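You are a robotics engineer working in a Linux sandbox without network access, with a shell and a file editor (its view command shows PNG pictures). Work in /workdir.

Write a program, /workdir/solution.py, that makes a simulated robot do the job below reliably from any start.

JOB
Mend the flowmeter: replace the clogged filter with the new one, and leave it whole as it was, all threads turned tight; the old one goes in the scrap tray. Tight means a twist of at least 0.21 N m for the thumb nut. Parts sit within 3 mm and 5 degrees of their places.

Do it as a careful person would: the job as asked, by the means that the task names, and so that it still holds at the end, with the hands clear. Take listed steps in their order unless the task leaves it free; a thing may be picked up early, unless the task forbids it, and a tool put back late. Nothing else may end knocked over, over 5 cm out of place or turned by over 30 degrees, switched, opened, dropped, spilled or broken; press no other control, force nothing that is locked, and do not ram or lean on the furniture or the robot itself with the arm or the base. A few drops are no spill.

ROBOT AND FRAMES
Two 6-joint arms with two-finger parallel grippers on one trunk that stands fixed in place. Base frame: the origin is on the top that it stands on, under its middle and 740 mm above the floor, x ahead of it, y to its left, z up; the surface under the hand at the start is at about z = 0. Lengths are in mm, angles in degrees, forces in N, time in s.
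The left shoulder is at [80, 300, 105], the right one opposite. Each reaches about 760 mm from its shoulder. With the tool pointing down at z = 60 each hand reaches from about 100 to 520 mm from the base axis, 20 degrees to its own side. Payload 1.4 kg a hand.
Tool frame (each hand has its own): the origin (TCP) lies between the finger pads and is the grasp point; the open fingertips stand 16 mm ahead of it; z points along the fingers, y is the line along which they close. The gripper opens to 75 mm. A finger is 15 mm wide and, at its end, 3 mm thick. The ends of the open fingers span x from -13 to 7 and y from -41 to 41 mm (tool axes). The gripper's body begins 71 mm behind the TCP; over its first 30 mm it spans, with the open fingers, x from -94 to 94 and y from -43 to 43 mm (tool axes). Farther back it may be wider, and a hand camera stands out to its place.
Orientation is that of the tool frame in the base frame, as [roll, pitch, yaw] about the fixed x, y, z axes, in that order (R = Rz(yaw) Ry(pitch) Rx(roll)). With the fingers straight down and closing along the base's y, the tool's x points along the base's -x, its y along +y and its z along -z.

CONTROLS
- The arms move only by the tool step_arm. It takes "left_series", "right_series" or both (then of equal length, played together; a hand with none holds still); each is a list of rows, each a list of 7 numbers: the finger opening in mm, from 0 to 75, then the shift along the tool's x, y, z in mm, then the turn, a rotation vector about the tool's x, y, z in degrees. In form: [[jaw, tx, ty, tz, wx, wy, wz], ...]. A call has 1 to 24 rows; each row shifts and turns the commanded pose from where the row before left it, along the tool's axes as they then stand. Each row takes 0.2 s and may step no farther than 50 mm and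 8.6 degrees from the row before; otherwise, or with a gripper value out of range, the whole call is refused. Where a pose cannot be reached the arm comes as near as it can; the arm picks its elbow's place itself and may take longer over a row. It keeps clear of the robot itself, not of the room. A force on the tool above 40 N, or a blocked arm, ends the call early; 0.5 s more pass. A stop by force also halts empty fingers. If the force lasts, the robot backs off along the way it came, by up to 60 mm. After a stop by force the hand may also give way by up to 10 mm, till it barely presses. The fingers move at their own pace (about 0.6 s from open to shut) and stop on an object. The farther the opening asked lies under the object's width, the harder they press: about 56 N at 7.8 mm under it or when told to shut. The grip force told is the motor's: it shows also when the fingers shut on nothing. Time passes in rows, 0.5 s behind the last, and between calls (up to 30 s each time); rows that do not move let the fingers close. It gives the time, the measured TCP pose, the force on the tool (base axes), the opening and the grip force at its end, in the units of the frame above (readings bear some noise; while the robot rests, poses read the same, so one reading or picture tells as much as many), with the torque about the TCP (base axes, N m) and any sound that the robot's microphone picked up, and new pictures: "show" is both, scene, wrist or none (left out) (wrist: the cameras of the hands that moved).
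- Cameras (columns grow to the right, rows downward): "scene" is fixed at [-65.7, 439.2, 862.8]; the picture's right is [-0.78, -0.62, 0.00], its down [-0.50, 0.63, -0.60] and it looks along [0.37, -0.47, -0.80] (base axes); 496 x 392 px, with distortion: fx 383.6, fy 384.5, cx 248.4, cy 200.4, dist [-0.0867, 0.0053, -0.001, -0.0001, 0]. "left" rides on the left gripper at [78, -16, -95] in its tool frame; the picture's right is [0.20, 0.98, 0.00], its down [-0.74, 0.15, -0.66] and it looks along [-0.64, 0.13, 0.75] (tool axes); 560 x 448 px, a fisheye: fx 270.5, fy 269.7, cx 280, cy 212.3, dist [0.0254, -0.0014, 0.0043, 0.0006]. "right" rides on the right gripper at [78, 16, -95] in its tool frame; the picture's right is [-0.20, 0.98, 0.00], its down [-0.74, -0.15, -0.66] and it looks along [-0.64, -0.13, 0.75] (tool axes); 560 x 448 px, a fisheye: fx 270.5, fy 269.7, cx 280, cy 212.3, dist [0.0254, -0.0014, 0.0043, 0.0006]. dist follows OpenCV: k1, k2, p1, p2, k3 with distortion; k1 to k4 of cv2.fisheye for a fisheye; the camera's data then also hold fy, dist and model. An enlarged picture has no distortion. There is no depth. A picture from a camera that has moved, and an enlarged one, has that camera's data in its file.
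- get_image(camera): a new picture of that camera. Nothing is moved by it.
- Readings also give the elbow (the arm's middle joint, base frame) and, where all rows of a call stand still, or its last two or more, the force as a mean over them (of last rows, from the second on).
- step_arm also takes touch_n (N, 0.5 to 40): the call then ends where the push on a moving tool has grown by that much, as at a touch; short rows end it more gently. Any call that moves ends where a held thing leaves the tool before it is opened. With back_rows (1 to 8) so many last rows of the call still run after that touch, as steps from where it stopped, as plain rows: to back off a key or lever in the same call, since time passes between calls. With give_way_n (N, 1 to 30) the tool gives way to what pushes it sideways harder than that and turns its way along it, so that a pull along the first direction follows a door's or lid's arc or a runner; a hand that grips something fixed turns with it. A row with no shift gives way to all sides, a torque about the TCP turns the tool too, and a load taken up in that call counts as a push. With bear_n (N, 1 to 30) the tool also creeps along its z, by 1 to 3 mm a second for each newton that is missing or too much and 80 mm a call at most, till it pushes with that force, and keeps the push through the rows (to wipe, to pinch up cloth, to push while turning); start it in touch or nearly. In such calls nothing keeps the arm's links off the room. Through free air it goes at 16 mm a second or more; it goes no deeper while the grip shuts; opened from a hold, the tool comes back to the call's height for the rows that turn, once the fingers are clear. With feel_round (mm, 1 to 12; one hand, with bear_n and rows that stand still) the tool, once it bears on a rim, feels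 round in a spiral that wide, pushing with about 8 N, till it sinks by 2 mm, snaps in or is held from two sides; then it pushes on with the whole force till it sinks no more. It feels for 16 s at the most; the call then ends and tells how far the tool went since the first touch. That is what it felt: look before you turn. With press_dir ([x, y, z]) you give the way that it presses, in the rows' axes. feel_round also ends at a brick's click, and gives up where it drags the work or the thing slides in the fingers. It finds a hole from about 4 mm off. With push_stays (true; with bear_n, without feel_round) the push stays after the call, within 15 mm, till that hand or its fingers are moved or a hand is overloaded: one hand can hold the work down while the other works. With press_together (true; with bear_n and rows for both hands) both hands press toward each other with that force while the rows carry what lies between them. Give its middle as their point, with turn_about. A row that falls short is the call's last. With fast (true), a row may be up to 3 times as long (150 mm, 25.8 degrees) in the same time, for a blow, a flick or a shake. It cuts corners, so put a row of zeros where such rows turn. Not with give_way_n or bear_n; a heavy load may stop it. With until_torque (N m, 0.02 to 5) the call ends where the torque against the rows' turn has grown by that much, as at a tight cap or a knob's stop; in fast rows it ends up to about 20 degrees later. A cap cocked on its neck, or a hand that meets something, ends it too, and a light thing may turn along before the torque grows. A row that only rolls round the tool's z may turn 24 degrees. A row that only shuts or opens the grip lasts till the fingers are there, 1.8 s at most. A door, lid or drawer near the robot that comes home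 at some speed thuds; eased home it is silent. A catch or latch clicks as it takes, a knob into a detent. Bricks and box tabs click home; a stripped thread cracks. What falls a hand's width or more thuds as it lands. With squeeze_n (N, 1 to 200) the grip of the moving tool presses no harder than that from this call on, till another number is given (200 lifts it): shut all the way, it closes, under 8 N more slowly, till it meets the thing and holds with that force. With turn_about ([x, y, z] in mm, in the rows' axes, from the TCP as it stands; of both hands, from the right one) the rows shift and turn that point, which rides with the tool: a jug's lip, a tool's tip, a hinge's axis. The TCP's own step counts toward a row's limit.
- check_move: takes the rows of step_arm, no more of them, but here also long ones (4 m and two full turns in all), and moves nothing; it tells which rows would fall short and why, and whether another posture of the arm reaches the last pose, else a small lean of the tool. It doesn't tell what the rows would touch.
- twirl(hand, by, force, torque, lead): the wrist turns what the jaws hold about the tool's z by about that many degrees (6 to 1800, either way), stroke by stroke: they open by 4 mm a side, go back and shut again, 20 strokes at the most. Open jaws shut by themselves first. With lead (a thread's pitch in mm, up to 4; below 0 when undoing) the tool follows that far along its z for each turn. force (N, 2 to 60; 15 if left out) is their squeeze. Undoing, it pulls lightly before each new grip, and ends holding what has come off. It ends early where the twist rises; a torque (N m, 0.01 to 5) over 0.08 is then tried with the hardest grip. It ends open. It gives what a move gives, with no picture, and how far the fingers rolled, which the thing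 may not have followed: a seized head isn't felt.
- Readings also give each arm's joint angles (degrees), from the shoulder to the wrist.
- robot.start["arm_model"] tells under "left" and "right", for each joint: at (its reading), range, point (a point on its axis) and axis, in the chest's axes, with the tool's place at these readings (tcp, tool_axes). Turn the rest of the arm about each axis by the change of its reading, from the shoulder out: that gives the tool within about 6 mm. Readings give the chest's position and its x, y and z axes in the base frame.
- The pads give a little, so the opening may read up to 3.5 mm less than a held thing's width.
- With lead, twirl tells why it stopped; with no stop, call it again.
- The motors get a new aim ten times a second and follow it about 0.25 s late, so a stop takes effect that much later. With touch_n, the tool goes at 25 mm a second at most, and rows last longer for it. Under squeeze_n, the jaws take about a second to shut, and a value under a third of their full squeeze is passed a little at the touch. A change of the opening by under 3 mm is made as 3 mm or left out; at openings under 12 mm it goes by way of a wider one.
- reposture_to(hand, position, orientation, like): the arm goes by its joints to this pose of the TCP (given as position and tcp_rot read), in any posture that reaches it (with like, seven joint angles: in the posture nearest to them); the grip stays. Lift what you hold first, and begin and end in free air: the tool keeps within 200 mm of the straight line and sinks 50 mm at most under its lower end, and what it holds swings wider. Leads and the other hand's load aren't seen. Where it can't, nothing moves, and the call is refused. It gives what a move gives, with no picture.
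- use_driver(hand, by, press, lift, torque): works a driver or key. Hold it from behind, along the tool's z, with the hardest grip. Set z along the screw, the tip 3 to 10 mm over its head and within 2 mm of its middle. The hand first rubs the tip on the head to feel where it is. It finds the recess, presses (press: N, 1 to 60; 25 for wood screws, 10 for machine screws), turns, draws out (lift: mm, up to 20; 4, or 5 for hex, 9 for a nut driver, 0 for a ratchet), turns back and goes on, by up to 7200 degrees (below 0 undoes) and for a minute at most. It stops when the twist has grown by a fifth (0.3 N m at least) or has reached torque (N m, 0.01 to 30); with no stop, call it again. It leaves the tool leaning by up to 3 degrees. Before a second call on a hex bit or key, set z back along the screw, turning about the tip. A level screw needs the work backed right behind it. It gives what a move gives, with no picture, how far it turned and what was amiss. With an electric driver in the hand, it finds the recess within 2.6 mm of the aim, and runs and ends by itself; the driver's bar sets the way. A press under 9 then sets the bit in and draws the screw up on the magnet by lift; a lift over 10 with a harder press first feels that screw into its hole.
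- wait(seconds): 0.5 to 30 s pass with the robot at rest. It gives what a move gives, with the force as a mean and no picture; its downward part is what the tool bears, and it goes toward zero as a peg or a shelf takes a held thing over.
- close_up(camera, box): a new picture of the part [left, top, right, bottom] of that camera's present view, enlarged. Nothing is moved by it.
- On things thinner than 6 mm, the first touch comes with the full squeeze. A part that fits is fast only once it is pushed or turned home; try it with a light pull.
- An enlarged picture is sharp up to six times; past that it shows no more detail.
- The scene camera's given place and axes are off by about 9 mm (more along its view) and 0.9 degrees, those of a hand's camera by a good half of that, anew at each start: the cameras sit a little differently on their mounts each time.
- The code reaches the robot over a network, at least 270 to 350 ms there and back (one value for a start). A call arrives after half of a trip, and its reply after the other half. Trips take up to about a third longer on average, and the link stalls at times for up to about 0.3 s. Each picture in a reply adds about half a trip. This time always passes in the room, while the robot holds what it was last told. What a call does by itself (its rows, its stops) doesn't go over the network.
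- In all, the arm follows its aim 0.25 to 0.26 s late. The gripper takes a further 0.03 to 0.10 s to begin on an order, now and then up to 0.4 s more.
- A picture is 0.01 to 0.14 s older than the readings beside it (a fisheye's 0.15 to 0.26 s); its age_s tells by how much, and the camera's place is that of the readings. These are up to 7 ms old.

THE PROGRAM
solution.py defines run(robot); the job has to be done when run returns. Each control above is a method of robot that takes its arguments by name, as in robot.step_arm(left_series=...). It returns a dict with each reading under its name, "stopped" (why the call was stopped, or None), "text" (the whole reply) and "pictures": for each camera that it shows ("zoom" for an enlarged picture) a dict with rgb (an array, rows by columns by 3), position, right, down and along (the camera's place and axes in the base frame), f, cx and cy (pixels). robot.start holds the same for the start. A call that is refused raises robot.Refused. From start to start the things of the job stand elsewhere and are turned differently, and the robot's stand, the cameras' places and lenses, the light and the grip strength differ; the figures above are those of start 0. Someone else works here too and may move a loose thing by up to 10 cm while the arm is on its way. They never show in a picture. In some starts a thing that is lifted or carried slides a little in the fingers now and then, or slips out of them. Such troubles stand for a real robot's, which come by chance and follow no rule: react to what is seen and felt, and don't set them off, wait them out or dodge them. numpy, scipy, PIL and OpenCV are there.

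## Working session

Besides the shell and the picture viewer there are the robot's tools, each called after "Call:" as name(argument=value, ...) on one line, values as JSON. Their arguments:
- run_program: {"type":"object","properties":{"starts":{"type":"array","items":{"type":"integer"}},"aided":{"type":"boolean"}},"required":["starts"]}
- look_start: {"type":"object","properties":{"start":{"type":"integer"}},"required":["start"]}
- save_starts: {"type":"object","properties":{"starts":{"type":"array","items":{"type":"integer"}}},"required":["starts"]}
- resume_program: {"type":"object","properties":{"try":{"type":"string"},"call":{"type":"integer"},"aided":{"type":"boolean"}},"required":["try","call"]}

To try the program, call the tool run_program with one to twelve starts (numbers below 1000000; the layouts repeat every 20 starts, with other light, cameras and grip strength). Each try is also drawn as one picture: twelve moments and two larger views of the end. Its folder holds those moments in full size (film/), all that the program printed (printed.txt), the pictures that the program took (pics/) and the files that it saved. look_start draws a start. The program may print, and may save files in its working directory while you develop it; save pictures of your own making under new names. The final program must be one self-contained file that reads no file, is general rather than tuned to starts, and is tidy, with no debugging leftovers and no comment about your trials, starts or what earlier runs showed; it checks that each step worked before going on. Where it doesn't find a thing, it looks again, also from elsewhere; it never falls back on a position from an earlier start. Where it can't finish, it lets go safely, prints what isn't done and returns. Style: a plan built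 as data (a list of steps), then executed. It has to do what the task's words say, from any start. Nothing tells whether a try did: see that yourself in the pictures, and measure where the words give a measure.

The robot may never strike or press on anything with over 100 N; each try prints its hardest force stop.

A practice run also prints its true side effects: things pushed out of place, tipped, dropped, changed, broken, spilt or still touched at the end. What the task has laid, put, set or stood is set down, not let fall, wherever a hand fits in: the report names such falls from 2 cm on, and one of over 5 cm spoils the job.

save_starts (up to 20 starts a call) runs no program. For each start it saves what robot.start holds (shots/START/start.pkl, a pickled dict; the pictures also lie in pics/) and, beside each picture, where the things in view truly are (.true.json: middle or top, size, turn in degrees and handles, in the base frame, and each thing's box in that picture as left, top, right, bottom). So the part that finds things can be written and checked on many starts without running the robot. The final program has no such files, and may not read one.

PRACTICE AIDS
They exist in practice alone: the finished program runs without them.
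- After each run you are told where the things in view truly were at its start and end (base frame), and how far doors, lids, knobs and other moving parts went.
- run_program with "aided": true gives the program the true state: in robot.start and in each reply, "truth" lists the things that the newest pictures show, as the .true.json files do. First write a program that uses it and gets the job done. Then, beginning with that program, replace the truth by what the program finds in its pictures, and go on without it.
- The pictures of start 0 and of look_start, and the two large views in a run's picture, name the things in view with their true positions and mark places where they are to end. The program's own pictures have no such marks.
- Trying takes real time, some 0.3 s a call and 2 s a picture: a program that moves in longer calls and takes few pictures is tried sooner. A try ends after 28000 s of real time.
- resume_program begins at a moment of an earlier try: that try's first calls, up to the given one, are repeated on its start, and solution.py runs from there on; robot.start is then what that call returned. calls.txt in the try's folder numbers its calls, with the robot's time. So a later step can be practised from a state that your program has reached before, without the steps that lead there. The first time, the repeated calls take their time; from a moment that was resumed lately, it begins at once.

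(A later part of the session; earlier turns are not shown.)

```bash
cd /workdir; cat src/1_geometry.py src/2_vision.py src/3_models.py
```

```text
"""Replaces the clogged filter of the flowmeter.

Lengths are in mm and angles in degrees, except in twists, whose turns are in radians. Poses are
4 x 4 matrices. The world frame stands on the table under the middle of the meter, with x toward
the outlet. Things are found by fitting the outlines of simple solids to the pictures; the same
fits calibrate each arm against the meter. PLAN, at the end, lists the steps.
"""
from dataclasses import dataclass, field, replace
from functools import cache

import cv2
import numpy as np
from scipy.ndimage import binary_closing, distance_transform_edt, gaussian_filter1d
from scipy.spatial import ConvexHull
from scipy.spatial.transform import Rotation


class Failed(Exception):
    """A step could not be done."""


class OutOfReach(Failed):
    """Neither hand can do what is asked."""


class Lost(Failed):
    """The held part has left the fingers."""


# ---------------------------------------------------------------- geometry

def turn(vector):
    return cv2.Rodrigues(np.asarray(vector, float))[0]


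def rx(angle):
    return turn([np.radians(angle), 0, 0])


def ry(angle):
    return turn([0, np.radians(angle), 0])


def rz(angle):
    return turn([0, 0, np.radians(angle)])


def frame(position=(0, 0, 0), axes=np.eye(3)):
    pose = np.eye(4)
    pose[:3, :3], pose[:3, 3] = axes, position
    return pose


def inverse(pose):
    return frame(-pose[:3, :3].T @ pose[:3, 3], pose[:3, :3].T)


def apply(pose, points):
    return np.asarray(points, float) @ pose[:3, :3].T + pose[:3, 3]


def raised(pose, height):
    return frame([0, 0, height]) @ pose


def twist(vector):
    return frame(vector[:3], turn(vector[3:]))


def untwist(pose):
    return np.r_[pose[:3, 3], Rotation.from_matrix(pose[:3, :3]).as_rotvec()]


def length(vector):
    return np.linalg.norm(vector, axis=-1)


def unit(vector):
    return vector / np.maximum(length(vector), 1e-9)[..., None]


def bearing(vector):
    return np.degrees(np.arctan2(vector[1], vector[0]))


def polar(radius, angle):
    return radius * rz(angle)[:2, 0]


def wrapped(angle, period=360):
    return (angle + period / 2) % period - period / 2


def lean(pose):
    """The angle between a pose's z axis and the vertical."""
    return np.degrees(np.arccos(np.clip(pose[2, 2], -1, 1)))


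def level(pose):
    """The pose stood upright."""
    return frame(pose[:3, 3], rz(bearing(pose[:, 0])))


def spread(mm, degrees):
    """The information matrix of a twist that is known to these standard deviations."""
    return np.diag(np.r_[np.broadcast_to(mm, 3), np.radians(np.broadcast_to(degrees, 3))] ** -2.0)


def line(start, end, step=10):
    """Poses along the straight way from one pose to another, the first left out."""
    shift, swing = end[:3, 3] - start[:3, 3], untwist(inverse(start) @ end)[3:]
    count = int(max(length(shift) / step, np.degrees(length(swing)) / 8)) + 1
    return [frame(start[:3, 3] + shift * s, start[:3, :3] @ turn(swing * s)) for s in np.arange(1, count + 1) / count]


def reach_pose(tips, heading, tilt):
    """The tool with its fingertips at a point, tilted from straight down toward a heading."""
    axes = rz(heading) @ ry(180 - tilt)
    return frame(np.asarray(tips, float) - axes @ FINGERTIPS, axes)


# ---------------------------------------------------------------- the arms' build

FINGERTIPS = np.array([1.5, 0, 16])
HAND_CAMERA = np.array([78, 0, -95])
FOOT = {"left": np.array([60, 300, 105.0]), "right": np.array([60, -300, 105.0])}
JOINT_LOW = np.array([-148, -88, 25, -88, -88, -118.0])
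JOINT_HIGH = np.array([148, 118, 175, 88, 88, 118.0])
UPPER_ARM, FOREARM = 264, np.array([-60, 0, 245])
SHOULDER, WRIST, HAND = 20, 74, np.array([44, 0, 166.3])


def forward(joints):
    """The tool's pose, from the foot of the arm."""
    axes = rz(joints[0])
    position = axes[:, 0] * SHOULDER
    for angle, link in zip(joints[1:4], ([0, 0, UPPER_ARM], FOREARM, [0, 0, WRIST])):
        axes = axes @ ry(angle)
        position = position + axes @ link
    axes = axes @ rx(joints[4]) @ rz(joints[5])
    return frame(position + axes @ HAND, axes)


def backward(pose):
    """The joint angles for a tool pose from the foot of the arm, or None if it is too far."""
    wrist = apply(pose, -HAND)
    swing = bearing(wrist)
    axes = rz(-swing) @ pose[:3, :3]
    yaw = np.degrees(np.arcsin(np.clip(-axes[1, 2], -1, 1)))
    pitch = np.degrees(np.arctan2(axes[0, 2], axes[2, 2])) % 360
    roll = bearing((ry(pitch) @ rx(yaw)).T @ axes[:, 0])
    x, _, z = rz(-swing) @ wrist - ry(pitch)[:, 2] * WRIST - [SHOULDER, 0, 0]
    forearm = length(FOREARM)
    cosine = (x * x + z * z - UPPER_ARM ** 2 - forearm ** 2) / (2 * UPPER_ARM * forearm)
    if abs(cosine) > 1:
        return None
    bend = np.arccos(cosine)
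    shoulder = bearing([z, x]) - bearing([UPPER_ARM + forearm * cosine, forearm * np.sin(bend)])
    elbow = np.degrees(bend) + bearing([FOREARM[2], -FOREARM[0]])
    return np.array([swing, shoulder, elbow, pitch - shoulder - elbow, yaw, roll])


# ---------------------------------------------------------------- pictures and solids

GREEN, BLUE, METAL, BRASS, YELLOW, TEAL, BLACK, RED, DIRT, UNKNOWN = range(10)
PAINTS = np.array([[100, 165, 130], [80, 130, 200], [185, 182, 186], [185, 155, 70], [225, 195, 65],
                   [45, 115, 115], [52, 52, 50], [170, 62, 52], [100, 82, 60], [128, 128, 128]], float)
HUES = np.array([GREEN, BLUE, METAL, YELLOW, YELLOW, TEAL, DIRT, RED, DIRT, UNKNOWN])  # what each paint passes for
DARK = (BLACK, DIRT)
SHADED = 16  # added to the paint of a wall that is darker than the top beside it


def tint(rgb):
    """Red and blue against green, and brightness, on a log scale."""
    log = np.log(rgb + 14.0)
    return np.stack([log[..., 0] - log[..., 1], log[..., 2] - log[..., 1], log.mean(-1)], -1)


class Picture:
    def __init__(self, data):
        self.rgb = np.asarray(data["rgb"], np.float32)
        self.size = np.array(self.rgb.shape[1::-1])
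        self.focal = np.array([data["f"], data.get("fy", data["f"])])
        self.middle = np.array([data["cx"], data["cy"]]) - 0.5
        self.fisheye = data.get("model") == "fisheye"
        self.dist = np.asarray(data.get("dist", np.zeros(5)), float)
        u, _, v = np.linalg.svd(np.array([data["right"], data["down"], data["along"]]).T)
        self.pose = frame(data["position"], u @ v)

    def project(self, points):
        """The pixels of points in the camera's frame."""
        k = self.dist
        if self.fisheye:
            radius = np.maximum(length(points[..., :2]), 1e-9)
            angle = np.arctan2(radius, points[..., 2])
            bent = angle * np.polyval(np.r_[k[3::-1], 1], np.minimum(angle ** 2, 2))
            plane = points[..., :2] * (bent / radius)[..., None]
        else:
            plane = points[..., :2] / np.maximum(points[..., 2:], 1e-3)
            square = np.minimum((plane ** 2).sum(-1, keepdims=True), 2)
            skew = k[[3, 2]]
            plane = plane * (np.polyval([k[4], k[1], k[0], 1], square) + 2 * (plane @ skew)[..., None]) + square * skew
        return plane * self.focal + self.middle

    def rays(self, pixels):
        """The directions of pixels in the camera's frame."""
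        guess = (np.asarray(pixels, float) - self.middle) / self.focal
        for _ in range(6):
            angle = np.maximum(length(guess), 1e-9)[..., None]
            sides = [guess * np.sin(angle) / angle, np.cos(angle)] if self.fisheye else [guess, np.ones_like(angle)]
            rays = np.concatenate(sides, -1)
            guess = guess + 0.9 * np.clip((pixels - self.project(rays)) / self.focal, -0.3, 0.3)
        return unit(rays)

    def shows(self, pixels, border=3):
        inside = ((pixels > border) & (pixels < self.size - 1 - border)).all(-1)
        return inside & (length((pixels - self.middle) / self.focal) < 1.04) if self.fisheye else inside

    def colours(self, pixels):
        """The colours at a two-dimensional array of pixels."""
        return cv2.remap(self.rgb, pixels.astype(np.float32), None, cv2.INTER_LINEAR, borderMode=cv2.BORDER_REPLICATE)

    def hues(self, points):
        """The hue that shows at each of a two-dimensional array of points in the camera's frame."""
        pixels = self.project(points)
        red, blue, light = np.moveaxis(tint(self.colours(pixels)), -1, 0)
        hue, colour, bright = np.degrees(np.arctan2(blue, red)) % 360, np.hypot(red, blue), light > 4.3
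        grey = colour < np.where(bright, 0.14, 0.22)
        rules = [(~self.shows(pixels) | (points[..., 2] < 0.3 * length(points)), UNKNOWN),
                 (grey & bright, METAL), (grey, DIRT), ((hue < 20) | (hue > 328), RED), (hue < 95, UNKNOWN),
                 (hue < 165, BLUE), ((hue < 192) & (colour > 0.5), TEAL), (hue < 250, GREEN),
                 ((hue < 296) & bright & (colour > 0.3), YELLOW)]
        return np.select(*zip(*rules), DIRT)


@dataclass
class Round:
    """An upright cylinder."""
    radius: float
    bottom: float
    top: float
    paint: int
    at: np.ndarray = field(default_factory=lambda: np.zeros(2))
    edges: bool = True
    shaded: bool = False

    @property
    def corners(self):
        return np.array([[*(self.at + polar(radius, angle)), z] for radius in (self.radius / 3, self.radius)
                         for angle in range(0, 360, 30) for z in (self.bottom, self.top)])

    def moved(self, pose):
        x, y, z = apply(pose, [*self.at, 0])
        return replace(self, at=np.array([x, y]), bottom=self.bottom + z, top=self.top + z)

    def distance(self, points):
        beyond = np.stack([length(points[..., :2] - self.at) - self.radius, points[..., 2] - self.top])
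        return np.where((beyond > 0).all(0), np.hypot(*beyond), beyond.max(0))

    def hit(self, eye, rays):
        """How far each ray goes to the surface, and whether it meets a wall there."""
        off = eye[:2] - self.at
        a, b = (rays[:, :2] ** 2).sum(1) + 1e-12, rays[:, :2] @ off
        square = b * b - a * (off @ off - self.radius ** 2)
        root = np.sqrt(np.maximum(square, 0))
        ends = (np.array([[self.bottom], [self.top]]) - eye[2]) / np.where(abs(rays[:, 2]) < 1e-9, 1e-9, rays[:, 2])
        wall, cap = (-b - root) / a, ends.min(0)
        enter, leave = np.maximum(wall, cap), np.minimum((root - b) / a, ends.max(0))
        return np.where((square > 0) & (enter < leave) & (enter > 0), enter, np.inf), wall > cap

    def outline(self, eye, spacing):
        """Points on the edges that face the eye, each with the edge's direction."""
        angles = np.linspace(0, 2 * np.pi, int(np.clip(2 * np.pi * self.radius / spacing, 12, 240)), endpoint=False)
        out = np.c_[np.cos(angles), np.sin(angles)]
        off, rows = eye[:2] - self.at, []
        for z, open_end in ((self.bottom, eye[2] < self.bottom), (self.top, eye[2] > self.top)):
            rim = np.c_[self.at + self.radius * out, np.full(len(out), z), -out[:, 1], out[:, 0], 0 * angles]
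            rows.extend(rim[(out @ off > self.radius) | open_end])
        if length(off) > self.radius:
            side = np.degrees(np.arccos(self.radius / length(off)))
            for angle in (bearing(off) - side, bearing(off) + side):
                foot = self.at + polar(self.radius, angle)
                rows.extend([*foot, z, 0, 0, 1] for z in np.arange(self.bottom + spacing / 2, self.top, spacing))
        return np.reshape(rows, (-1, 6))


class Block:
    """The convex hull of some corners."""

    def __init__(self, corners, paint, edges=True, shaded=False):
        self.corners, self.paint, self.edges, self.shaded = np.array(corners, float), paint, edges, shaded
        hull = ConvexHull(self.corners)
        self.faces, self.walls = hull.equations, hull.equations[:, 2] < 0.9
        self.links = np.array([(i, j, *np.delete(hull.simplices[i], k))
                               for i, around in enumerate(hull.neighbors) for k, j in enumerate(around) if i < j])

    def moved(self, pose):
        return Block(apply(pose, self.corners), self.paint, self.edges, self.shaded)

    def distance(self, points):
        return (points @ self.faces[:, :3].T + self.faces[:, 3]).max(-1)

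    def hit(self, eye, rays):
        slope = rays @ self.faces[:, :3].T
        depth = -(self.faces @ np.r_[eye, 1]) / np.where(abs(slope) < 1e-9, 1e-9, slope)
        entries = np.where(slope <= -1e-9, depth, -np.inf)
        enter, leave = entries.max(1), np.where(slope > -1e-9, depth, np.inf).min(1)
        return np.where((enter < leave) & (enter > 0), enter, np.inf), self.walls[entries.argmax(1)]

    def outline(self, eye, spacing):
        facing, rows = (self.faces @ np.r_[eye, 1] > 0) * (1 + (self.walls & self.shaded)), []
        for _, _, i, j in self.links[facing[self.links[:, 0]] != facing[self.links[:, 1]]]:
            edge = self.corners[j] - self.corners[i]
            steps = np.arange(spacing / 2, length(edge), spacing)
            rows.extend(np.c_[self.corners[i] + np.outer(steps, unit(edge)), np.tile(unit(edge), (len(steps), 1))])
        return np.reshape(rows, (-1, 6))


def cast(bodies, rays):
    """The depth and the paint that each ray meets among (solids, pose in the camera) pairs."""
    depth, paint = np.full(len(rays), np.inf), np.full(len(rays), GREEN)
    for solids, pose in bodies:
        eye, local = inverse(pose)[:3, 3], rays @ pose[:3, :3]
        for solid in solids:
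            reach, wall = solid.hit(eye, local)
            nearer = reach < depth
            depth[nearer], paint[nearer] = reach[nearer], solid.paint + SHADED * (wall[nearer] & solid.shaded)
    return depth, paint


# ---------------------------------------------------------------- fitting outlines

class Outline:
    """The places where a body at a pose should show a change of colour in a picture."""

    def __init__(self, picture, solids, pose, others):
        eye = inverse(pose)[:3, 3]
        spacing = 5 * max(length(eye), 60) / picture.focal[0]
        edges = [(solid.outline(eye, spacing), solid.paint) for solid in solids if solid.edges]
        rows = np.vstack([np.c_[edge, np.full(len(edge), paint)] for edge, paint in edges])
        seen = apply(pose, rows[:, :3])
        rows = rows[picture.shows(picture.project(seen), 5) & (seen[:, 2] > 5)]
        points, own = rows[:, :3], rows[:, 6]
        pixels = picture.project(apply(pose, points))
        along = unit(picture.project(apply(pose, points + 0.05 * rows[:, 3:6])) - pixels)
        normals = along[:, ::-1] * [-1, 1]
        probes = pixels + np.array([-2.5, -0.4, 0, 0.4, 2.5])[:, None, None] * normals
        depth, paint = (a.reshape(5, -1) for a in cast([(solids, pose)] + others, picture.rays(probes.reshape(-1, 2))))
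        keep = (depth[2] > length(apply(pose, points)) - 2.5) & (paint != UNKNOWN).all(0) & (paint[1] != paint[3])
        keep &= (paint[[1, 3]] % SHADED == own).any(0)
        for far, near, other in (paint[[0, 1, 3]], paint[[4, 3, 1]]):
            keep &= (far == near) | ((near == other + SHADED) & (far == BLUE))
        self.picture, self.pose = picture, pose
        self.points, self.pixels, self.normals = points[keep], pixels[keep], normals[keep]
        self.before, self.after = paint[1][keep], paint[3][keep]

    def scan(self, reach):
        """Across each edge: the offsets, the colours there, and how well their change fits."""
        offsets = np.arange(-reach - 4, reach + 4.01, 0.5)
        pixels = self.pixels[:, None] + offsets[:, None] * self.normals[:, None]
        along = (self.normals[:, ::-1] * [1, -1])[:, None]
        colours = np.mean([self.picture.colours(pixels + k * along) for k in (-1.5, -0.5, 0.5, 1.5)], 0)
        before, after = self.before % SHADED, self.after % SHADED
        wanted = tint(PAINTS[after]) - tint(PAINTS[before])
        wanted[:, 2] *= np.isin(before, DARK) | np.isin(after, DARK)
        wanted[:, 2] += 0.45 * (before == after) * np.sign(self.before - self.after)
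        change = 7.5 * gaussian_filter1d(tint(colours), 2.4, axis=1, order=1, mode="nearest")
        match = (change * wanted[:, None]).sum(-1) / (wanted ** 2).sum(-1)[:, None]
        stray = length((change - match[..., None] * wanted[:, None])[..., :2]) / length(wanted)[:, None]
        score = np.clip(match - 0.3 * stray, -0.15, 1) + 0.5 * np.tanh(length(change) / 0.3)
        return offsets, colours, score * self.picture.shows(pixels, 1)

    def errors(self, reach):
        """How many pixels off each edge is seen, and whether it is seen at all."""
        offsets, colours, score = self.scan(reach)
        score = score * ((score >= np.roll(score, 1, 1)) & (score >= np.roll(score, -1, 1)) & (abs(offsets) <= reach))
        best = np.argmax(score * np.exp(-(offsets / reach) ** 2), 1)
        rows = np.arange(len(best))
        window = colours[rows[:, None], np.clip(best[:, None] + np.arange(-6, 7), 0, len(offsets) - 1)]
        first = window[:, :3].mean(1, keepdims=True)
        step = window[:, -3:].mean(1, keepdims=True) - first
        level = ((window - first) * step).sum(-1) / ((step ** 2).sum(-1) + 1e-6)
        return offsets[best] + 0.5 * (0.5 - np.clip(level[:, 2:-2], -0.2, 1.2)).sum(1), score[rows, best] > 0.25

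    def best_shift(self, reach):
        """The shift in the picture that puts most of the outline on fitting edges."""
        offsets, _, score = self.scan(reach * 1.3)
        score = gaussian_filter1d(np.clip(score - 0.2, 0, 0.9), 2 + reach / 6, axis=1)
        shifts = np.mgrid[-reach:reach:41j, -reach:reach:41j].reshape(2, -1).T
        shifts = shifts[length(shifts) <= reach]
        index = np.round((shifts @ self.normals.T - offsets[0]) * 2).astype(int)
        votes = score[np.arange(len(score)), index].sum(1)
        return shifts[np.argmax(votes * (1 - 0.25 * (length(shifts) / reach) ** 2))]

    def slopes(self):
        """How each edge moves across itself with a twist of the body."""
        steps = np.diag([1e-2] * 3 + [1e-4] * 3)
        moved = [self.picture.project(apply(self.pose @ twist(step), self.points)) for step in steps]
        return ((np.array(moved) - self.pixels) * self.normals).sum(-1).T / steps.diagonal()


@dataclass
class Fit:
    pose: np.ndarray
    information: np.ndarray = None
    share: float = 0.0  # of the outline that lies on edges of the picture
    count: int = 0

    @property
    def merit(self):
        return self.share * self.count


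def fit(picture, solids, guess, others, known, search):
    """Fits a body's pose in the camera, starting from a guess that is up to `search` pixels off."""
    def refined(pose, reaches):
        for reach in reaches:
            outline = Outline(picture, solids, pose, others)
            if len(outline.points) < 12:
                return Fit(guess)
            (errors, seen), slopes = outline.errors(reach), outline.slopes()
            so_far, step = untwist(inverse(guess) @ pose), np.zeros(6)
            for width in reach / np.array([2, 3, 4, 4]):
                weights = seen / (1 + ((errors - slopes @ step) / width) ** 2) ** 2 / (1.2 if reach > 3 else 0.8) ** 2
                information = slopes.T @ (slopes * weights[:, None])
                step = np.linalg.solve(information + known, slopes.T @ (weights * errors) - known @ so_far)
            pose = pose @ twist(step)
        good = seen & (abs(errors - slopes @ step) < np.sqrt(max(picture.focal[0] / 270, 1)))
        return Fit(pose, information, good.mean(), good.sum())

    starts, first = [guess], Outline(picture, solids, guess, others)
    if len(first.points) >= 12 and search > 6:
        middle = first.pixels.mean(0)
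        rays = picture.rays(np.array([middle, middle + first.best_shift(search)]))
        starts.append(frame(axes=turn(np.cross(*rays))) @ guess)
    reaches = [reach for reach in (12, 8) if reach < 0.6 * search] + [5, 4, 3, 2.5]
    return max((refined(start, reaches) for start in starts), key=lambda found: found.merit)


# ---------------------------------------------------------------- searching the table

CELL = 5
GRID = np.mgrid[-650:651:CELL, -650:651:CELL].transpose(1, 2, 0).astype(float)
TABLE = np.pad(GRID, ((0, 0), (0, 0), (0, 1)))


def from_above(solids, places=GRID):
    """The height and the paint of what is uppermost at each place."""
    eye = 1e5
    rays = unit(np.c_[places.reshape(-1, 2), np.full(places.size // 2, -eye)])
    depth, paint = cast([(solids, frame([0, 0, -eye]))], rays)
    return np.maximum(eye + depth * rays[:, 2], 0).reshape(places.shape[:-1]), (paint % SHADED).reshape(places.shape[:-1])


def likely_poses(picture, view, solids, yaws, ground=(), allowed=True):
    """The poses, best first, at which a standing body would show its colours amid those of the ground."""
    @cache
    def hues(height):
        return picture.hues(apply(view, np.dstack([GRID, floor + height])))

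    def count(mask, seen):
        return cv2.filter2D(np.float32(seen), -1, np.float32(mask), borderType=cv2.BORDER_CONSTANT)

    floor, backdrop = from_above(ground)
    reach = int(max(length(solid.corners[:, :2]).max() for solid in solids) / CELL) + 5
    middle, scores = slice(len(GRID) // 2 - reach, len(GRID) // 2 + reach + 1), []
    for yaw in yaws:
        height, paint = from_above([solid.moved(frame(axes=rz(yaw))) for solid in solids], GRID[middle, middle])
        height = np.round(height / 12) * 12
        around = cv2.dilate(np.uint8(paint != GREEN), np.ones((7, 7))) & (paint == GREEN)
        score = count(around, (hues(0) == HUES[backdrop]) | (hues(height.max()) == HUES[backdrop])) / around.sum()
        for own in set(paint.ravel()) - {GREEN, UNKNOWN}:
            mask = paint == own
            score *= sum(count(mask & (height == z), hues(z) == HUES[own]) for z in set(height[mask])) / mask.sum()
        scores.append(score * allowed)
    best, poses = np.max(scores, 0), []
    while best.max() > max(0.08, np.max(scores) / 3) and len(poses) < 3:
        cell = np.unravel_index(best.argmax(), best.shape)
        poses.append(frame([*GRID[cell], floor[cell]], rz(yaws[np.argmax([score[cell] for score in scores])])))
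        best[length(GRID - GRID[cell]) < reach * CELL] = 0
    return poses


class Camera:
    """A camera that stands still."""

    def __init__(self, robot, name):
        self.robot, self.name = robot, name
        self.lens = Picture(robot.start["pictures"][name])
        self.mount = inverse(self.lens.pose)

    @property
    def view(self):
        """The world in the camera's frame."""
        return self.mount

    def riders(self, *but):
        """The bodies that move with the camera."""
        return []

    def picture(self, around=None, radius=0):
        """The whole view, or a close-up of a ball round a point of the world."""
        if around is None:
            return Picture(self.robot.get_image(camera=self.name)["pictures"][self.name])
        point = apply(self.view, around)
        half = np.clip(radius * self.lens.focal[0] / length(point), 30, 170)
        middle = np.clip(self.lens.project(point), half, self.lens.size - half)
        return self.close_up([*(middle - half), *(middle + half)])

    def close_up(self, corners):
        return Picture(self.robot.close_up(camera=self.name, box=[int(v) for v in corners])["pictures"]["zoom"])


# ---------------------------------------------------------------- shapes of things

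def box(xs, ys, zs):
    return [(x, y, z) for x in xs for y in ys for z in zs]


# Cross-sections of a finger from tip to root, with y counted from the face of its pad.
FINGER = np.array([[(7, 0, 16), (7, 2.72, 16), (-5.6, 2.45, 16), (-5.6, 0, 16)],
                   [(7.1, 0, -11.2), (7.1, 7.5, -11.2), (-28.8, 4.5, -11.2), (-28.8, 0.75, -11.2)],
                   [(7.3, 3, -54), (7.3, 25.1, -54), (-65.2, 15, -54), (-65.2, 1.9, -54)]])


def hand_solids(gap):
    fingers = [Block((FINGER[k:k + 2].reshape(-1, 3) + [0, gap / 2 + 0.16, 0]) * [1, side, 1], BLACK)
               for side in (-1, 1) for k in (0, 1)]
    return fingers + [Block(box((-94, 10), (-75, 75), (-52, -95)), UNKNOWN, edges=False)]


def hand_points(gap):
    """Points on the fingers, the gripper's body and its camera, for checking clearance."""
    sections = np.vstack([np.linspace(FINGER[0], FINGER[1], 7), np.linspace(FINGER[1], FINGER[2], 8)[1:]])
    finger = np.linspace(sections, np.roll(sections, 1, 1), 4, endpoint=False).reshape(-1, 3) + [0, gap / 2, 0]
    body = box(np.linspace(-94, 10, 8), np.linspace(-43, 43, 7), [-71])
    camera = box(np.linspace(10, 70, 4), (-20, 0, 20), [-90]) + box((62, 78, 94), (-32, -11, 11, 32), (-80, -110))
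    return np.vstack([finger, finger * [1, -1, 1], body, camera])


STUD_ANGLES = (0, 120, 240)
STUDS = [polar(68, angle) for angle in STUD_ANGLES]
DISC_TOP, LUG_TOP, STUD_TOP = 56, 62, 84.5
PITCH, THREAD_TOP = 1.25, 70
BODY = [Block([(sx * x, sy * y, z) for sx in (-1, 1) for sy in (-1, 1)
               for x, y, z in ((90.6, 90.6, 0), (95, 90.6, 4.4), (90.6, 95, 4.4),
                               (95, 90.6, 45.6), (90.6, 95, 45.6), (90.6, 90.6, 50))], BLUE),
        Round(89.85, 50, DISC_TOP, METAL, shaded=True),
        Block(box((-18, 18), (-122, 122), (0, 5)), UNKNOWN, edges=False),
        Block(box((90, 130), (-18, 18), (6, 44)), UNKNOWN, edges=False),
        Block(box((-95.5, -90), (-80, 80), (11, 36)), UNKNOWN, edges=False)]
BODY += [Round(4, DISC_TOP, STUD_TOP, UNKNOWN, stud, edges=False) for stud in STUDS]
NUT = [Round(14, 5, 15.8, BRASS), Round(9, 0, 5, BRASS)]
NOZZLE = [Round(29, 0, 74, METAL, shaded=True)] + [Round(14, 0, 6, METAL, stud, shaded=True) for stud in STUDS]
NOZZLE += [Block(box((25, 60), (-11.2, 11.2), (0, 6)), METAL, shaded=True).moved(frame(axes=rz(angle)))
           for angle in STUD_ANGLES]
STRAIGHTENER = [Round(24, 4, 34, TEAL, shaded=True), Round(20.3, 30, 34.02, METAL)]
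NEW_FILTER = [Round(24, 0.6, 27.2, YELLOW, shaded=True)]
OLD_FILTER = [Round(24, 22, 27.2, DIRT, shaded=True), Round(23.5, 0.6, 22, BLACK)]
TRAY_FLOOR = 4
TRAY = [Block(box((-79, 79), (-64, 64), (0, TRAY_FLOOR)), RED)]
TRAY += [Block(np.array(wall) * [side, side, 1], RED) for side in (-1, 1)
         for wall in (box((71, 79), (-64, 64), (0, 40)), box((-79, 79), (56, 64), (0, 40)))]
POSTS = [Round(42, 0, 150, UNKNOWN, foot[:2], edges=False) for foot in FOOT.values()]
POSTS += [Round(55, 0, 700, UNKNOWN, edges=False)]


@dataclass(eq=False)
class Part:
    """A thing on the table. Its frame lies under its middle; its first solid is the one to grip."""
    name: str
    solids: list
    pose: np.ndarray = None
    fixed: bool = False  # it sits fast in its place in the meter
    period: float = 0  # of its symmetry, if it is not round
    seat: tuple = None  # where it comes to rest when it is let down into the meter
    bay: np.ndarray = None  # the pose in which it waits while the meter is open
    entry: float = 0  # the height over its seat from which it is guided
    keep_yaw: bool = False
    grip_height: float = 0  # of the fingertips
    squeeze: float = 20

    def __post_init__(self):
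        self.points = np.vstack([solid.corners for solid in self.solids])
        self.height, self.radius = self.points[:, 2].max(), length(self.points[:, :2]).max()

    @property
    def width(self):
        return 2 * self.solids[0].radius

    @property
    def over_seat(self):
        return length(self.pose[:2, 3] - self.seat[:2]) < 6

    def placed(self):
        return [solid.moved(self.pose) for solid in self.solids]

    def is_at(self, place, within=2.5):
        return length(self.pose[:2, 3] - place[:2]) < within and abs(self.pose[2, 3] - place[2]) < within


def clearance(points, solids):
    """The least distance of points (of each set of them, if there are several) from solids and the table."""
    return np.min([points[..., 2]] + [solid.distance(points) for solid in solids], 0).min(-1)
```

```bash
cd /workdir; cat src/4_hand.py src/5_place.py
```

```text
# ---------------------------------------------------------------- one arm

EASINGS = sorted(((angle, yaw) for angle in range(-40, 62, 2) for yaw in (0, -4, 4, -10, 10, -20, 20, -40, 40)),
                 key=lambda easing: abs(easing[0]) + 2 * abs(easing[1]))
SLIPPED = "left the tool"  # how the robot words a stop for a slip


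class Hand(Camera):
    """Moves one arm in the world frame and keeps learning how far its readings are off.

    The errors are the zero of each joint (6), a twist of the tool (6), a twist of the foot (6)
    and the sag of three links. A Kalman filter updates them from each look at the meter.
    """

    def __init__(self, robot, side):
        super().__init__(robot, side)
        self.side, self.reply = side, robot.start
        self.anchor = frame(FOOT[side])
        self.errors = np.zeros(21)
        self.errors[[6, 8]] = -1.5
        self.doubt = np.diag(np.r_[np.radians([1, 1, 1.2, 3, 3, 2]), 1.2, 1, 1.5, np.radians([0.3, 0.3, 0.6]),
                                   18, 18, 8, np.radians([0.8, 0.8, 2.5, 0.3, 0.3, 0.3])] ** 2)
        self.mount = self.mount @ self.reading  # the tool in the camera's frame
        self.command = self.angles
        self.lag = np.zeros(6)  # of the joints behind their command
        self.jaw = 75
        self.held, self.hold, self.origin = None, None, None  # a part, its pose in the tool, and where it was taken
        self.calibrated = False

    def sense(self, name):
        return self.reply[f"{self.side}_{name}"]

    @property
    def reading(self):
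        return frame(self.sense("position"), Rotation.from_euler("xyz", self.sense("tcp_rot"), True).as_matrix())

    @property
    def angles(self):
        return backward(frame(-FOOT[self.side]) @ self.reading)

    @property
    def pose(self):
        return self.model(self.angles)

    @property
    def aim(self):
        """The pose that the tool would come to if nothing held it back."""
        return self.model(self.command - self.lag)

    @property
    def foot(self):
        return self.anchor @ twist(self.errors[12:18])

    @staticmethod
    def offsets(angles, errors):
        sag = errors[18:] * np.sin(np.radians(np.cumsum(angles[1:4])))
        return np.degrees(errors[:6] + np.r_[0, sag, 0, 0])

    def model(self, angles, errors=None):
        errors = self.errors if errors is None else errors
        return self.anchor @ twist(errors[12:18]) @ forward(angles + self.offsets(angles, errors)) @ twist(errors[6:12])

    def solve(self, pose):
        """The joint readings at which the tool truly has a pose."""
        angles = backward(inverse(self.foot) @ pose @ inverse(twist(self.errors[6:12])))
        return None if angles is None else angles - self.offsets(angles - np.degrees(self.errors[:6]), self.errors)

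    def margin(self, pose):
        """How far a pose is from the joints' limits and from bringing the camera onto the arm."""
        angles = self.solve(pose)
        if angles is None:
            return -99
        camera = rz(-angles[0]) @ apply(forward(angles), HAND_CAMERA)
        upper_arm = ry(-angles[1]) @ (camera - [SHOULDER, 0, 0])
        gaps = np.array([length(camera - [0, 0, min(camera[2], -30)]) - 110,
                         length(upper_arm - [0, 0, np.clip(upper_arm[2], 0, UPPER_ARM)]) - 68])
        return min(*(angles - JOINT_LOW), *(JOINT_HIGH - angles), *(gaps / 3))

    def heading_to(self, point):
        return bearing(np.asarray(point)[:2] - self.foot[:2, 3])

    def eased(self, pose):
        """The pose, leaned and turned about the fingertips no more than the arm needs to reach it."""
        tips = apply(pose, FINGERTIPS)
        axis = np.r_[polar(1, self.heading_to(tips) - 90), 0]
        for angle, yaw in EASINGS:
            leaned = frame(tips, turn(axis * np.radians(angle)) @ rz(yaw)) @ frame(-tips) @ pose
            if self.margin(leaned) > 2:
                return leaned
        raise Failed(f"a pose is out of the {self.side} arm's reach")

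    def way(self, start, end):
        """Poses from one to another: the wrist turns evenly, the fingertips go straight but keep off the foot."""
        foot, ends = self.foot, [self.solve(pose) for pose in (start, end)]
        tips = [apply(inverse(foot) @ pose, FINGERTIPS) for pose in (start, end)]
        first, last = (np.array([length(tip[:2]), bearing(tip), tip[2]]) for tip in tips)
        half, poses = np.radians(last[1] - first[1]) / 2, []
        for s in np.linspace(0, 1, int(abs(ends[1] - ends[0]).max() / 2.5) + 2):
            radius, heading, height = first + s * (last - first)
            radius = max(radius * np.cos(half) / max(np.cos((2 * s - 1) * half), 1e-3), min(radius, 240))
            even = inverse(foot) @ self.model(ends[0] + s * (ends[1] - ends[0]))
            tip = apply(even, FINGERTIPS)
            pose = frame([*polar(radius, heading), height], rz(heading - bearing(tip))) @ frame(-tip) @ even
            poses.append(self.eased(foot @ pose))
        return poses

    # -- motion

    def series(self, steps):
        """The robot's rows for (jaw, joint readings) steps."""
        way = [forward(joints) for joints in (self.command, *(angles + self.lag for _, angles in steps))]
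        moves = [untwist(inverse(a) @ b) for a, b in zip(way, way[1:])]
        rows = [np.r_[jaw, move[:3], np.degrees(move[3:])].round(4).tolist() for (jaw, _), move in zip(steps, moves)]
        return {f"{self.side}_series": rows}

    def allows(self, pose):
        """Asks the robot whether its own body leaves room for a pose."""
        angles = self.solve(pose)
        if angles is None:
            return False
        steps = [(self.jaw, between) for between in np.linspace(self.command - self.lag, angles, 25)[1:]]
        return "fall short" not in self.robot.check_move(**self.series(steps))["text"]

    def play(self, steps, learn=0.0, **options):
        """Runs (jaw, joint readings) steps. Returns why they were stopped, if they were."""
        for first in range(0, len(steps), 24):
            self.reply = self.robot.step_arm(**self.series(steps[first:first + 24]), **options)
            self.jaw, angles = steps[first:first + 24][-1]
            self.command = angles + self.lag
            if self.reply["stopped"] or "out of reach" in self.reply["text"]:
                self.command, self.lag = self.angles, np.zeros(6)
                return self.reply["stopped"] or "out of reach"
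        self.lag = self.lag + learn * (self.command - self.angles - self.lag)
        return None

    def rows(self, poses, jaw, step=30, swing=7.5, start=None):
        """Steps through some poses, none longer than `step` mm and `swing` degrees."""
        steps, last = [], self.command - self.lag if start is None else start
        for pose in poses:
            angles = self.solve(pose)
            if angles is None:
                raise Failed(f"a pose is out of the {self.side} arm's reach")
            way = [forward(between) for between in np.linspace(last, angles, 7)]
            pieces = np.array([untwist(inverse(a) @ b) for a, b in zip(way, way[1:])])
            count = int(6 * max(length(pieces[:, :3]).max() / step, np.degrees(length(pieces[:, 3:]).max()) / swing)) + 1
            steps += [(jaw, between) for between in np.linspace(last, angles, count + 1)[1:]]
            last = angles
        return steps

    def run(self, steps, learn=0.0, **options):
        stopped = self.play(steps, learn, **options)
        if self.held and (SLIPPED in str(stopped) or self.sense("finger_gap") < self.held.width - 6):
            raise Lost(f"the {self.held.name} slipped from the fingers")
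        if stopped:
            raise Failed(f"the {self.side} arm was stopped: {stopped}")

    def move(self, poses, step=30, learn=0.5):
        self.run(self.rows(poses, self.jaw, step), learn)

    def slide(self, pose, step=10, learn=0.0):
        self.move(line(self.aim, pose, step), step + 1, learn)

    def rise(self, height):
        self.move([self.eased(pose) for pose in line(self.aim, raised(self.aim, height), 15)], learn=0.7)

    def ease_down(self, pose):
        """Comes down onto a pose in short steps, learning on the way how friction holds the joints back."""
        for height in (7, 3.5, 0):
            self.slide(raised(pose, height), learn=0.7)
        for _ in range(3):
            if length(self.pose[:2, 3] - pose[:2, 3]) > 0.8 or abs(self.pose[2, 3] - pose[2, 3]) > 1.5:
                self.slide(pose, learn=0.6)

    def grip(self, jaw, squeeze=200):
        self.run([(jaw, self.command - self.lag)], squeeze_n=squeeze)

    def synchronise(self):
        """Gives the arm an absolute command, so that later rows start from a known one."""
        pose = frame(FOOT[self.side]) @ forward(self.command)
        self.reply = self.robot.reposture_to(
            hand=self.side, position=pose[:3, 3].tolist(), like=self.sense("joint angles"),
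            orientation=Rotation.from_matrix(pose[:3, :3]).as_euler("xyz", True).tolist())
        self.lag = self.command - self.angles

    # -- its camera

    @property
    def view(self):
        return self.mount @ inverse(self.pose)

    def riders(self, *but):
        load = [(self.held.solids, self.mount @ self.hold)] if self.held and self.held not in but else []
        return [(hand_solids(self.sense("finger_gap")), self.mount)] + load

    def calibrate_mount(self):
        """Finds the camera's true place on the gripper from the outline of the open fingers."""
        picture = self.close_up([130, 110, 430, 370])
        fingers = hand_solids(self.sense("finger_gap"))
        rough = fit(picture, fingers, self.mount, [], spread(6, 3), 45)
        found = Fit(frame(rough.pose[:3, 3], self.mount[:3, :3]))
        for search in (12, 4):
            found = fit(picture, fingers, found.pose, [], spread(6, 0.3), search)
        if found.share > 0.6:
            self.mount = found.pose
        return found.share > 0.6

    def slopes(self, errors):
        """How the world, as the camera sees it, twists with each error."""
        angles = self.angles
        back = inverse(self.model(angles, errors))
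        return np.stack([untwist(self.model(angles, errors + d) @ back) / -1e-5 for d in np.eye(21) * 1e-5], 1)

    def correct(self, found):
        """Takes in a fit of the meter."""
        trust = np.linalg.inv(np.linalg.inv(found.information / 4 + spread(100, 30)) + np.linalg.inv(spread(0.15, 0.05)))
        self.doubt[6:12, 6:12] += np.linalg.inv(spread(0.2, 0.04))
        known, errors = np.linalg.inv(self.doubt), self.errors.copy()
        for _ in range(3):
            slopes = self.slopes(errors)
            off = untwist(self.model(self.angles, errors) @ inverse(self.mount) @ found.pose)
            self.doubt = np.linalg.inv(slopes.T @ trust @ slopes + known)
            errors += self.doubt @ (slopes.T @ trust @ off - known @ (errors - self.errors))
        self.errors = errors


# ---------------------------------------------------------------- the workplace

SWINGS = np.arange(-120, 121, 5)  # headings of the tool, from the line between the arm's foot and the work
TILTS = range(-15, 51, 5)
HEADROOM = 15  # kept to all things on the way
CRUISE = 90  # kept to the table on long ways, since loose things may have been moved


class Workplace:
    """Knows where things are, looks for them, and moves the hands among them."""

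    def __init__(self, robot):
        self.scene = Camera(robot, "scene")
        self.hands = [Hand(robot, side) for side in FOOT]
        self.hand = self.hands[0]  # the one at work
        self.posts = Part("robot", POSTS, frame())
        self.body = Part("flowmeter", BODY, frame(), fixed=True)
        self.nuts = [Part(f"thumb nut {k + 1}", NUT, frame([*stud, LUG_TOP]), fixed=True,
                          seat=(*stud, THREAD_TOP), entry=STUD_TOP - THREAD_TOP, grip_height=6.5, squeeze=45)
                     for k, stud in enumerate(STUDS)]
        self.nozzle = Part("inlet nozzle", NOZZLE, frame([0, 0, DISC_TOP]), fixed=True, period=120,
                           seat=(0, 0, DISC_TOP), entry=52, keep_yaw=True, grip_height=50, squeeze=45)
        self.straightener = Part("flow straightener", STRAIGHTENER, frame([0, 0, 74]),
                                 seat=(0, 0, 74), entry=4, keep_yaw=True, grip_height=14)
        self.old_filter = Part("clogged filter", OLD_FILTER, frame([0, 0, 50]), seat=(0, 0, 50), entry=6, grip_height=12)
        self.new_filter = Part("new filter", NEW_FILTER, seat=(0, 0, 50), entry=6, grip_height=12)
        self.tray = Part("scrap tray", TRAY, period=180)
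        self.parts = [self.posts, self.body, *self.nuts, self.nozzle, self.straightener,
                      self.old_filter, self.new_filter, self.tray]

    def standing(self, *but):
        return [part for part in self.parts if part.pose is not None and part not in (*but, self.hand.held)]

    def solids(self, *but):
        return [solid for part in self.standing(*but) for solid in part.placed()]

    def bodies(self, camera, *but):
        """What a camera has before it, as (solids, pose in the camera) pairs."""
        return camera.riders(*but) + [(self.solids(*but), camera.view)]

    # -- moving about

    def room(self, hand, tips, tilt, gap, solids, lifts=(0,)):
        """For each swing, the room to spare (in mm and degrees) with the fingertips at a point and above it."""
        headings = hand.heading_to(tips) + SWINGS
        room = np.array([min(hand.margin(raised(reach_pose(tips, heading, tilt), lift)) for lift in lifts)
                         for heading in headings], float)
        room = np.minimum(room, length(tips[:2] - hand.foot[:2, 3]) - 165 + 0.2 * tips[2])
        points = apply(reach_pose([0, 0, 0], 0, tilt), hand_points(gap))
        near = [solid for solid in solids if solid.distance(np.asarray(tips)) < 170]
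        if (room > 0).any():
            turned = np.array([points @ rz(heading).T for heading in headings[room > 0]])
            room[room > 0] = np.minimum(room[room > 0], clearance(turned + tips, near))
        return room

    def travel(self, goal):
        """Goes to a pose, no higher than it takes to clear everything on the way."""
        hand, solids = self.hand, self.solids()
        points = hand_points(hand.jaw)
        if hand.held:
            points = np.vstack([points, apply(hand.hold, hand.held.points)])
        ends = [hand.aim, goal]
        heights = [apply(pose, points)[:, 2].min() for pose in ends]
        far = length(goal[:2, 3] - hand.aim[:2, 3]) > 70
        for height in np.arange(max(min(heights), CRUISE * far), 260, 8):
            way = hand.way(*(hand.eased(raised(pose, max(height - z, 0))) for pose, z in zip(ends, heights)))
            if all(clearance(apply(pose, points), solids) >= HEADROOM for pose in way):
                break
        if height > heights[0]:
            hand.rise(height - heights[0])
        hand.move(way[::-4][::-1] + [hand.eased(pose) for pose in line(way[-1], goal, 25)[:-1]] + [goal])

    def hover(self, inward):
        """Holds the hand high near its foot, facing so many degrees toward the other arm."""
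        hand = self.hand
        heading = bearing(hand.foot[:, 0]) + inward * (-1 if hand.side == "left" else 1)
        self.travel(hand.eased(reach_pose(hand.foot[:3, 3] + [*polar(230, heading), 70], heading, 0)))

    def rest(self):
        self.hover(-60)

    def move_robot(self, motion, hands):
        """Corrects where the robot is thought to stand."""
        self.posts.pose = motion @ self.posts.pose
        for hand in hands:
            hand.anchor = motion @ hand.anchor

    def nearer_hand(self):
        return min(self.hands, key=lambda hand: length(hand.foot[:2, 3]) - 40 * (hand.side == "left"))

    def usable_hands(self):
        return [self.hand] + [hand for hand in self.hands if hand is not self.hand and not self.hand.held]

    def switch(self, hand):
        if hand is not self.hand:
            self.rest()
            self.hand = hand

    def use(self, hand):
        """Makes this the working hand, and calibrates it the first time."""
        self.switch(hand)
        if hand.calibrated:
            return
        hand.grip(75)
        for inward in (-60, -30, 0):
            self.hover(inward)
            if hand.calibrate_mount():
                break
        else:
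            raise Failed(f"the {hand.side} camera does not see its fingers")
        seen = 0
        for swing, back, height in ((0, 70, 175), (60, 60, 165), (-60, 60, 165), (0, 30, 150)):
            heading = hand.heading_to([0, 0]) + swing
            self.travel(hand.eased(reach_pose([*polar(-back, heading), height], heading, 0)))
            if self.look_at_meter():
                seen += 1
            elif not seen and (meter := self.spot_meter(hand)) is not None:
                hand.anchor = frame([*-(inverse(hand.view) @ meter)[:2, 3], 0]) @ hand.anchor
        if seen < 3:
            raise Failed(f"the {hand.side} camera does not see the meter")
        hand.calibrated = True

    def allowed(self, pose):
        """Whether the working hand may take a pose, even if it comes a little nearer to the robot than planned."""
        toward = min((post.at - pose[:2, 3] for post in self.posts.placed()), key=length)
        return length(toward) > 260 or self.hand.allows(frame([*9 * unit(toward), -3]) @ pose)

    def best(self, options, enough):
        """Chooses a hand, and the choice of most worth among its (worth, poses, choice) options.

        The other hand is asked only if the working one offers less than `enough`.
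        """
        @cache
        def ranked(hand, calibrated):
            return sorted(options(hand), key=lambda option: -option[0])

        def offer(hand):
            return max((option[0] for option in ranked(hand, hand.calibrated)), default=-np.inf)

        hands = self.usable_hands()
        for hand in hands if offer(self.hand) >= enough else sorted(hands, key=offer, reverse=True):
            if offer(hand) > -np.inf:
                self.use(hand)
                for _, poses, choice in ranked(hand, True)[:150]:
                    if all(self.allowed(pose) for pose in poses):
                        return choice
        raise OutOfReach("neither hand can get there")

    # -- measuring

    def look_at_meter(self):
        """Corrects the hand's idea of where it is. Tells whether the meter was seen well."""
        hand, picture = self.hand, self.hand.picture()
        fixed = [part for part in self.parts if part.fixed]
        solids, others = [solid for part in fixed for solid in part.placed()], self.bodies(hand, *fixed)
        slopes = hand.slopes(hand.errors)
        for slack in (1, 4):
            doubt = slopes @ hand.doubt @ slopes.T + np.linalg.inv(spread(slack, 0.3 * slack))
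            search = 2.5 * np.sqrt(np.trace(doubt[:3, :3]) / 3) * picture.focal[0] / length(hand.view[:3, 3])
            found = fit(picture, solids, hand.view, others, np.linalg.inv(2 * doubt), np.clip(search, 6, 50))
            if search > 12:
                found = fit(picture, solids, found.pose, others, np.linalg.inv(2 * doubt), 8)
            if found.share > 0.62:
                hand.correct(found)
                return True
        return False

    def sight(self, part, camera, guess, doubt=3, yaws=(0,)):
        """Measures a standing part that may be within about `doubt` mm of a guess, and turned by one of some yaws."""
        middle = apply(guess, [0, 0, part.height / 2])
        picture = camera.picture(middle, part.radius + part.height / 2 + 3 * doubt)
        search = min(2.5 * doubt * picture.focal[0] / length(apply(camera.view, middle)), 60)
        others, known = self.bodies(camera, part), spread([doubt, doubt, 3], [1, 1, doubt])
        found = max((fit(picture, part.solids, camera.view @ guess @ frame(axes=rz(yaw)), others, known, search)
                     for yaw in yaws), key=lambda found: found.merit)
        if found.share > 0.58 and found.count > 30:
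            part.pose = level(inverse(camera.view) @ found.pose)
            return True
        return False

    def check_hold(self):
        """Measures how the held part sits in the fingers."""
        hand, part = self.hand, self.hand.held
        picture = hand.picture(apply(hand.pose @ hand.hold, [0, 0, part.height / 2]), part.radius + part.height / 2 + 10)
        axes = np.kron(np.eye(2), hand.hold[:3, :3])
        known, found = axes.T @ spread([3, 0.7, 3], [1, 4, 1]) @ axes, Fit(None)
        for slid in (0, 6, 12, -6):
            if found.share < 0.7:
                guess = hand.mount @ hand.hold @ frame([0, 0, -slid])
                found = max(found, fit(picture, part.solids, guess, self.bodies(hand, part), known, 30),
                            key=lambda found: found.merit)
        if found.share > 0.5:
            hand.hold = inverse(hand.mount) @ found.pose
        return found.share > 0.5

    def visible(self, part, hand, pose):
        """How many points of a part's outline a hand's camera would see from a pose."""
        view = hand.mount @ inverse(pose)
        return len(Outline(hand.lens, part.solids, view @ part.pose, [(self.solids(part), view)]).points)

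    def inspect(self, part):
        """Looks at a part from close by, and from other sides if it is not where it should be."""
        tried = []

        def views(hand):
            tips, solids = apply(part.pose, [0, 0, part.height + max(30, 0.8 * part.radius)]), self.solids()
            for tilt in (-5, 10, 25, 40, 55):
                for swing in SWINGS[::4][self.room(hand, tips, tilt, hand.jaw, solids)[::4] > 3]:
                    pose = reach_pose(tips, hand.heading_to(tips) + swing, tilt)
                    if all(abs(swing - other) > 45 for other in tried):
                        effort = abs(hand.solve(pose) - hand.angles).max() / 200 + abs(tilt - 15) / 100
                        yield np.log(self.visible(part, hand, pose) + 1) - effort, [pose], (pose, swing)

        for _ in range(3):
            try:
                pose, swing = self.best(views, 1)
            except OutOfReach:
                return False
            self.travel(pose)
            if length(pose[:2, 3]) < 120:
                self.look_at_meter()
            if self.sight(part, self.hand, part.pose):
                return True
            tried = [] if self.spot(part, self.hand) else tried + [swing]
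        return False

    # -- searching

    def viewpoints(self):
        """The cameras to search with, each brought to a new place in turn."""
        self.rest()
        yield self.scene
        for hand in self.usable_hands():
            for inward in (45, 0, -45):
                self.switch(hand)
                self.hover(inward)
                yield hand
                yield self.scene

    def spot(self, part, camera):
        """Searches a camera's whole view for a part."""
        yaw = 0 if part.pose is None else bearing(part.pose[:, 0])
        yaws = np.arange(-part.period / 2, part.period / 2 + 1, 15)
        ground = [other for other in (self.body, self.nozzle, self.tray) if other in self.standing(part)]
        allowed = np.all([length(GRID - other.pose[:2, 3]) > other.width / 2 for other in self.standing(part)
                          if other.seat and other not in ground], 0)
        ground = [solid for other in ground for solid in other.placed()]
        for guess in likely_poses(camera.picture(), camera.view, part.solids, yaw + yaws, ground, allowed):
            if self.sight(part, camera, frame(guess[:3, 3], rz(yaw)), 10, yaws):
                part.pose[2, 3] = guess[2, 3]
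                return True
        return False

    def locate(self, part):
        """Measures a part from close by, after a search if it is not where it was."""
        if not self.inspect(part) and not any(self.spot(part, camera) and self.inspect(part) for camera in self.viewpoints()):
            raise Failed(f"the {part.name} is not to be seen")

    def spot_meter(self, camera):
        """Searches a camera's whole view for the meter. Returns its pose in the camera's frame, if it is there."""
        solids = [solid for part in self.parts if part.fixed for solid in part.placed()]
        for guess in likely_poses(camera.picture(), camera.view, solids, range(0, 90, 15)):
            picture, known = camera.picture(apply(guess, [0, 0, 50]), 170), spread([15, 15, 8], [1, 1, 8])
            search = min(20 * picture.focal[0] / length(apply(camera.view, guess[:3, 3])), 40)
            found = max((fit(picture, solids, camera.view @ guess @ frame(axes=rz(quarter)), camera.riders(), known, search)
                         for quarter in range(0, 360, 90)), key=lambda found: found.merit)
            if found.share > 0.62:
                return found.pose
        return None

    def free_spot(self, part):
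        """A bare place on the table for a part, within easy reach and on the robot's side of the meter if it can be."""
        away = apply(inverse(self.nearer_hand().foot), TABLE)[..., :2]
        beyond = away[..., 0] - inverse(self.nearer_hand().foot)[0, 3]
        cost = length(GRID) + abs(length(away) - 320) / 2 + 3 * np.maximum(beyond, 0)
        need, bare = max(part.radius + 25, 80), np.zeros(cost.shape, bool)
        handy = np.min([solid.distance(TABLE) for solid in self.solids(part)], 0) > need
        handy &= (abs(length(away) - 345) < 125) & (away[..., 0] > 80)
        for looks, camera in enumerate(self.viewpoints()):
            bare |= camera.picture().hues(apply(camera.view, TABLE)) == GREEN
            free = handy & (distance_transform_edt(binary_closing(bare, np.ones((3, 3)))) * CELL > need - 10)
            if free.any() and cost[free].min() < cost[handy].min() + 40 * (looks + 1):
                return frame(TABLE[free][cost[free].argmin()])
        raise Failed(f"there is no free place for the {part.name}")
```

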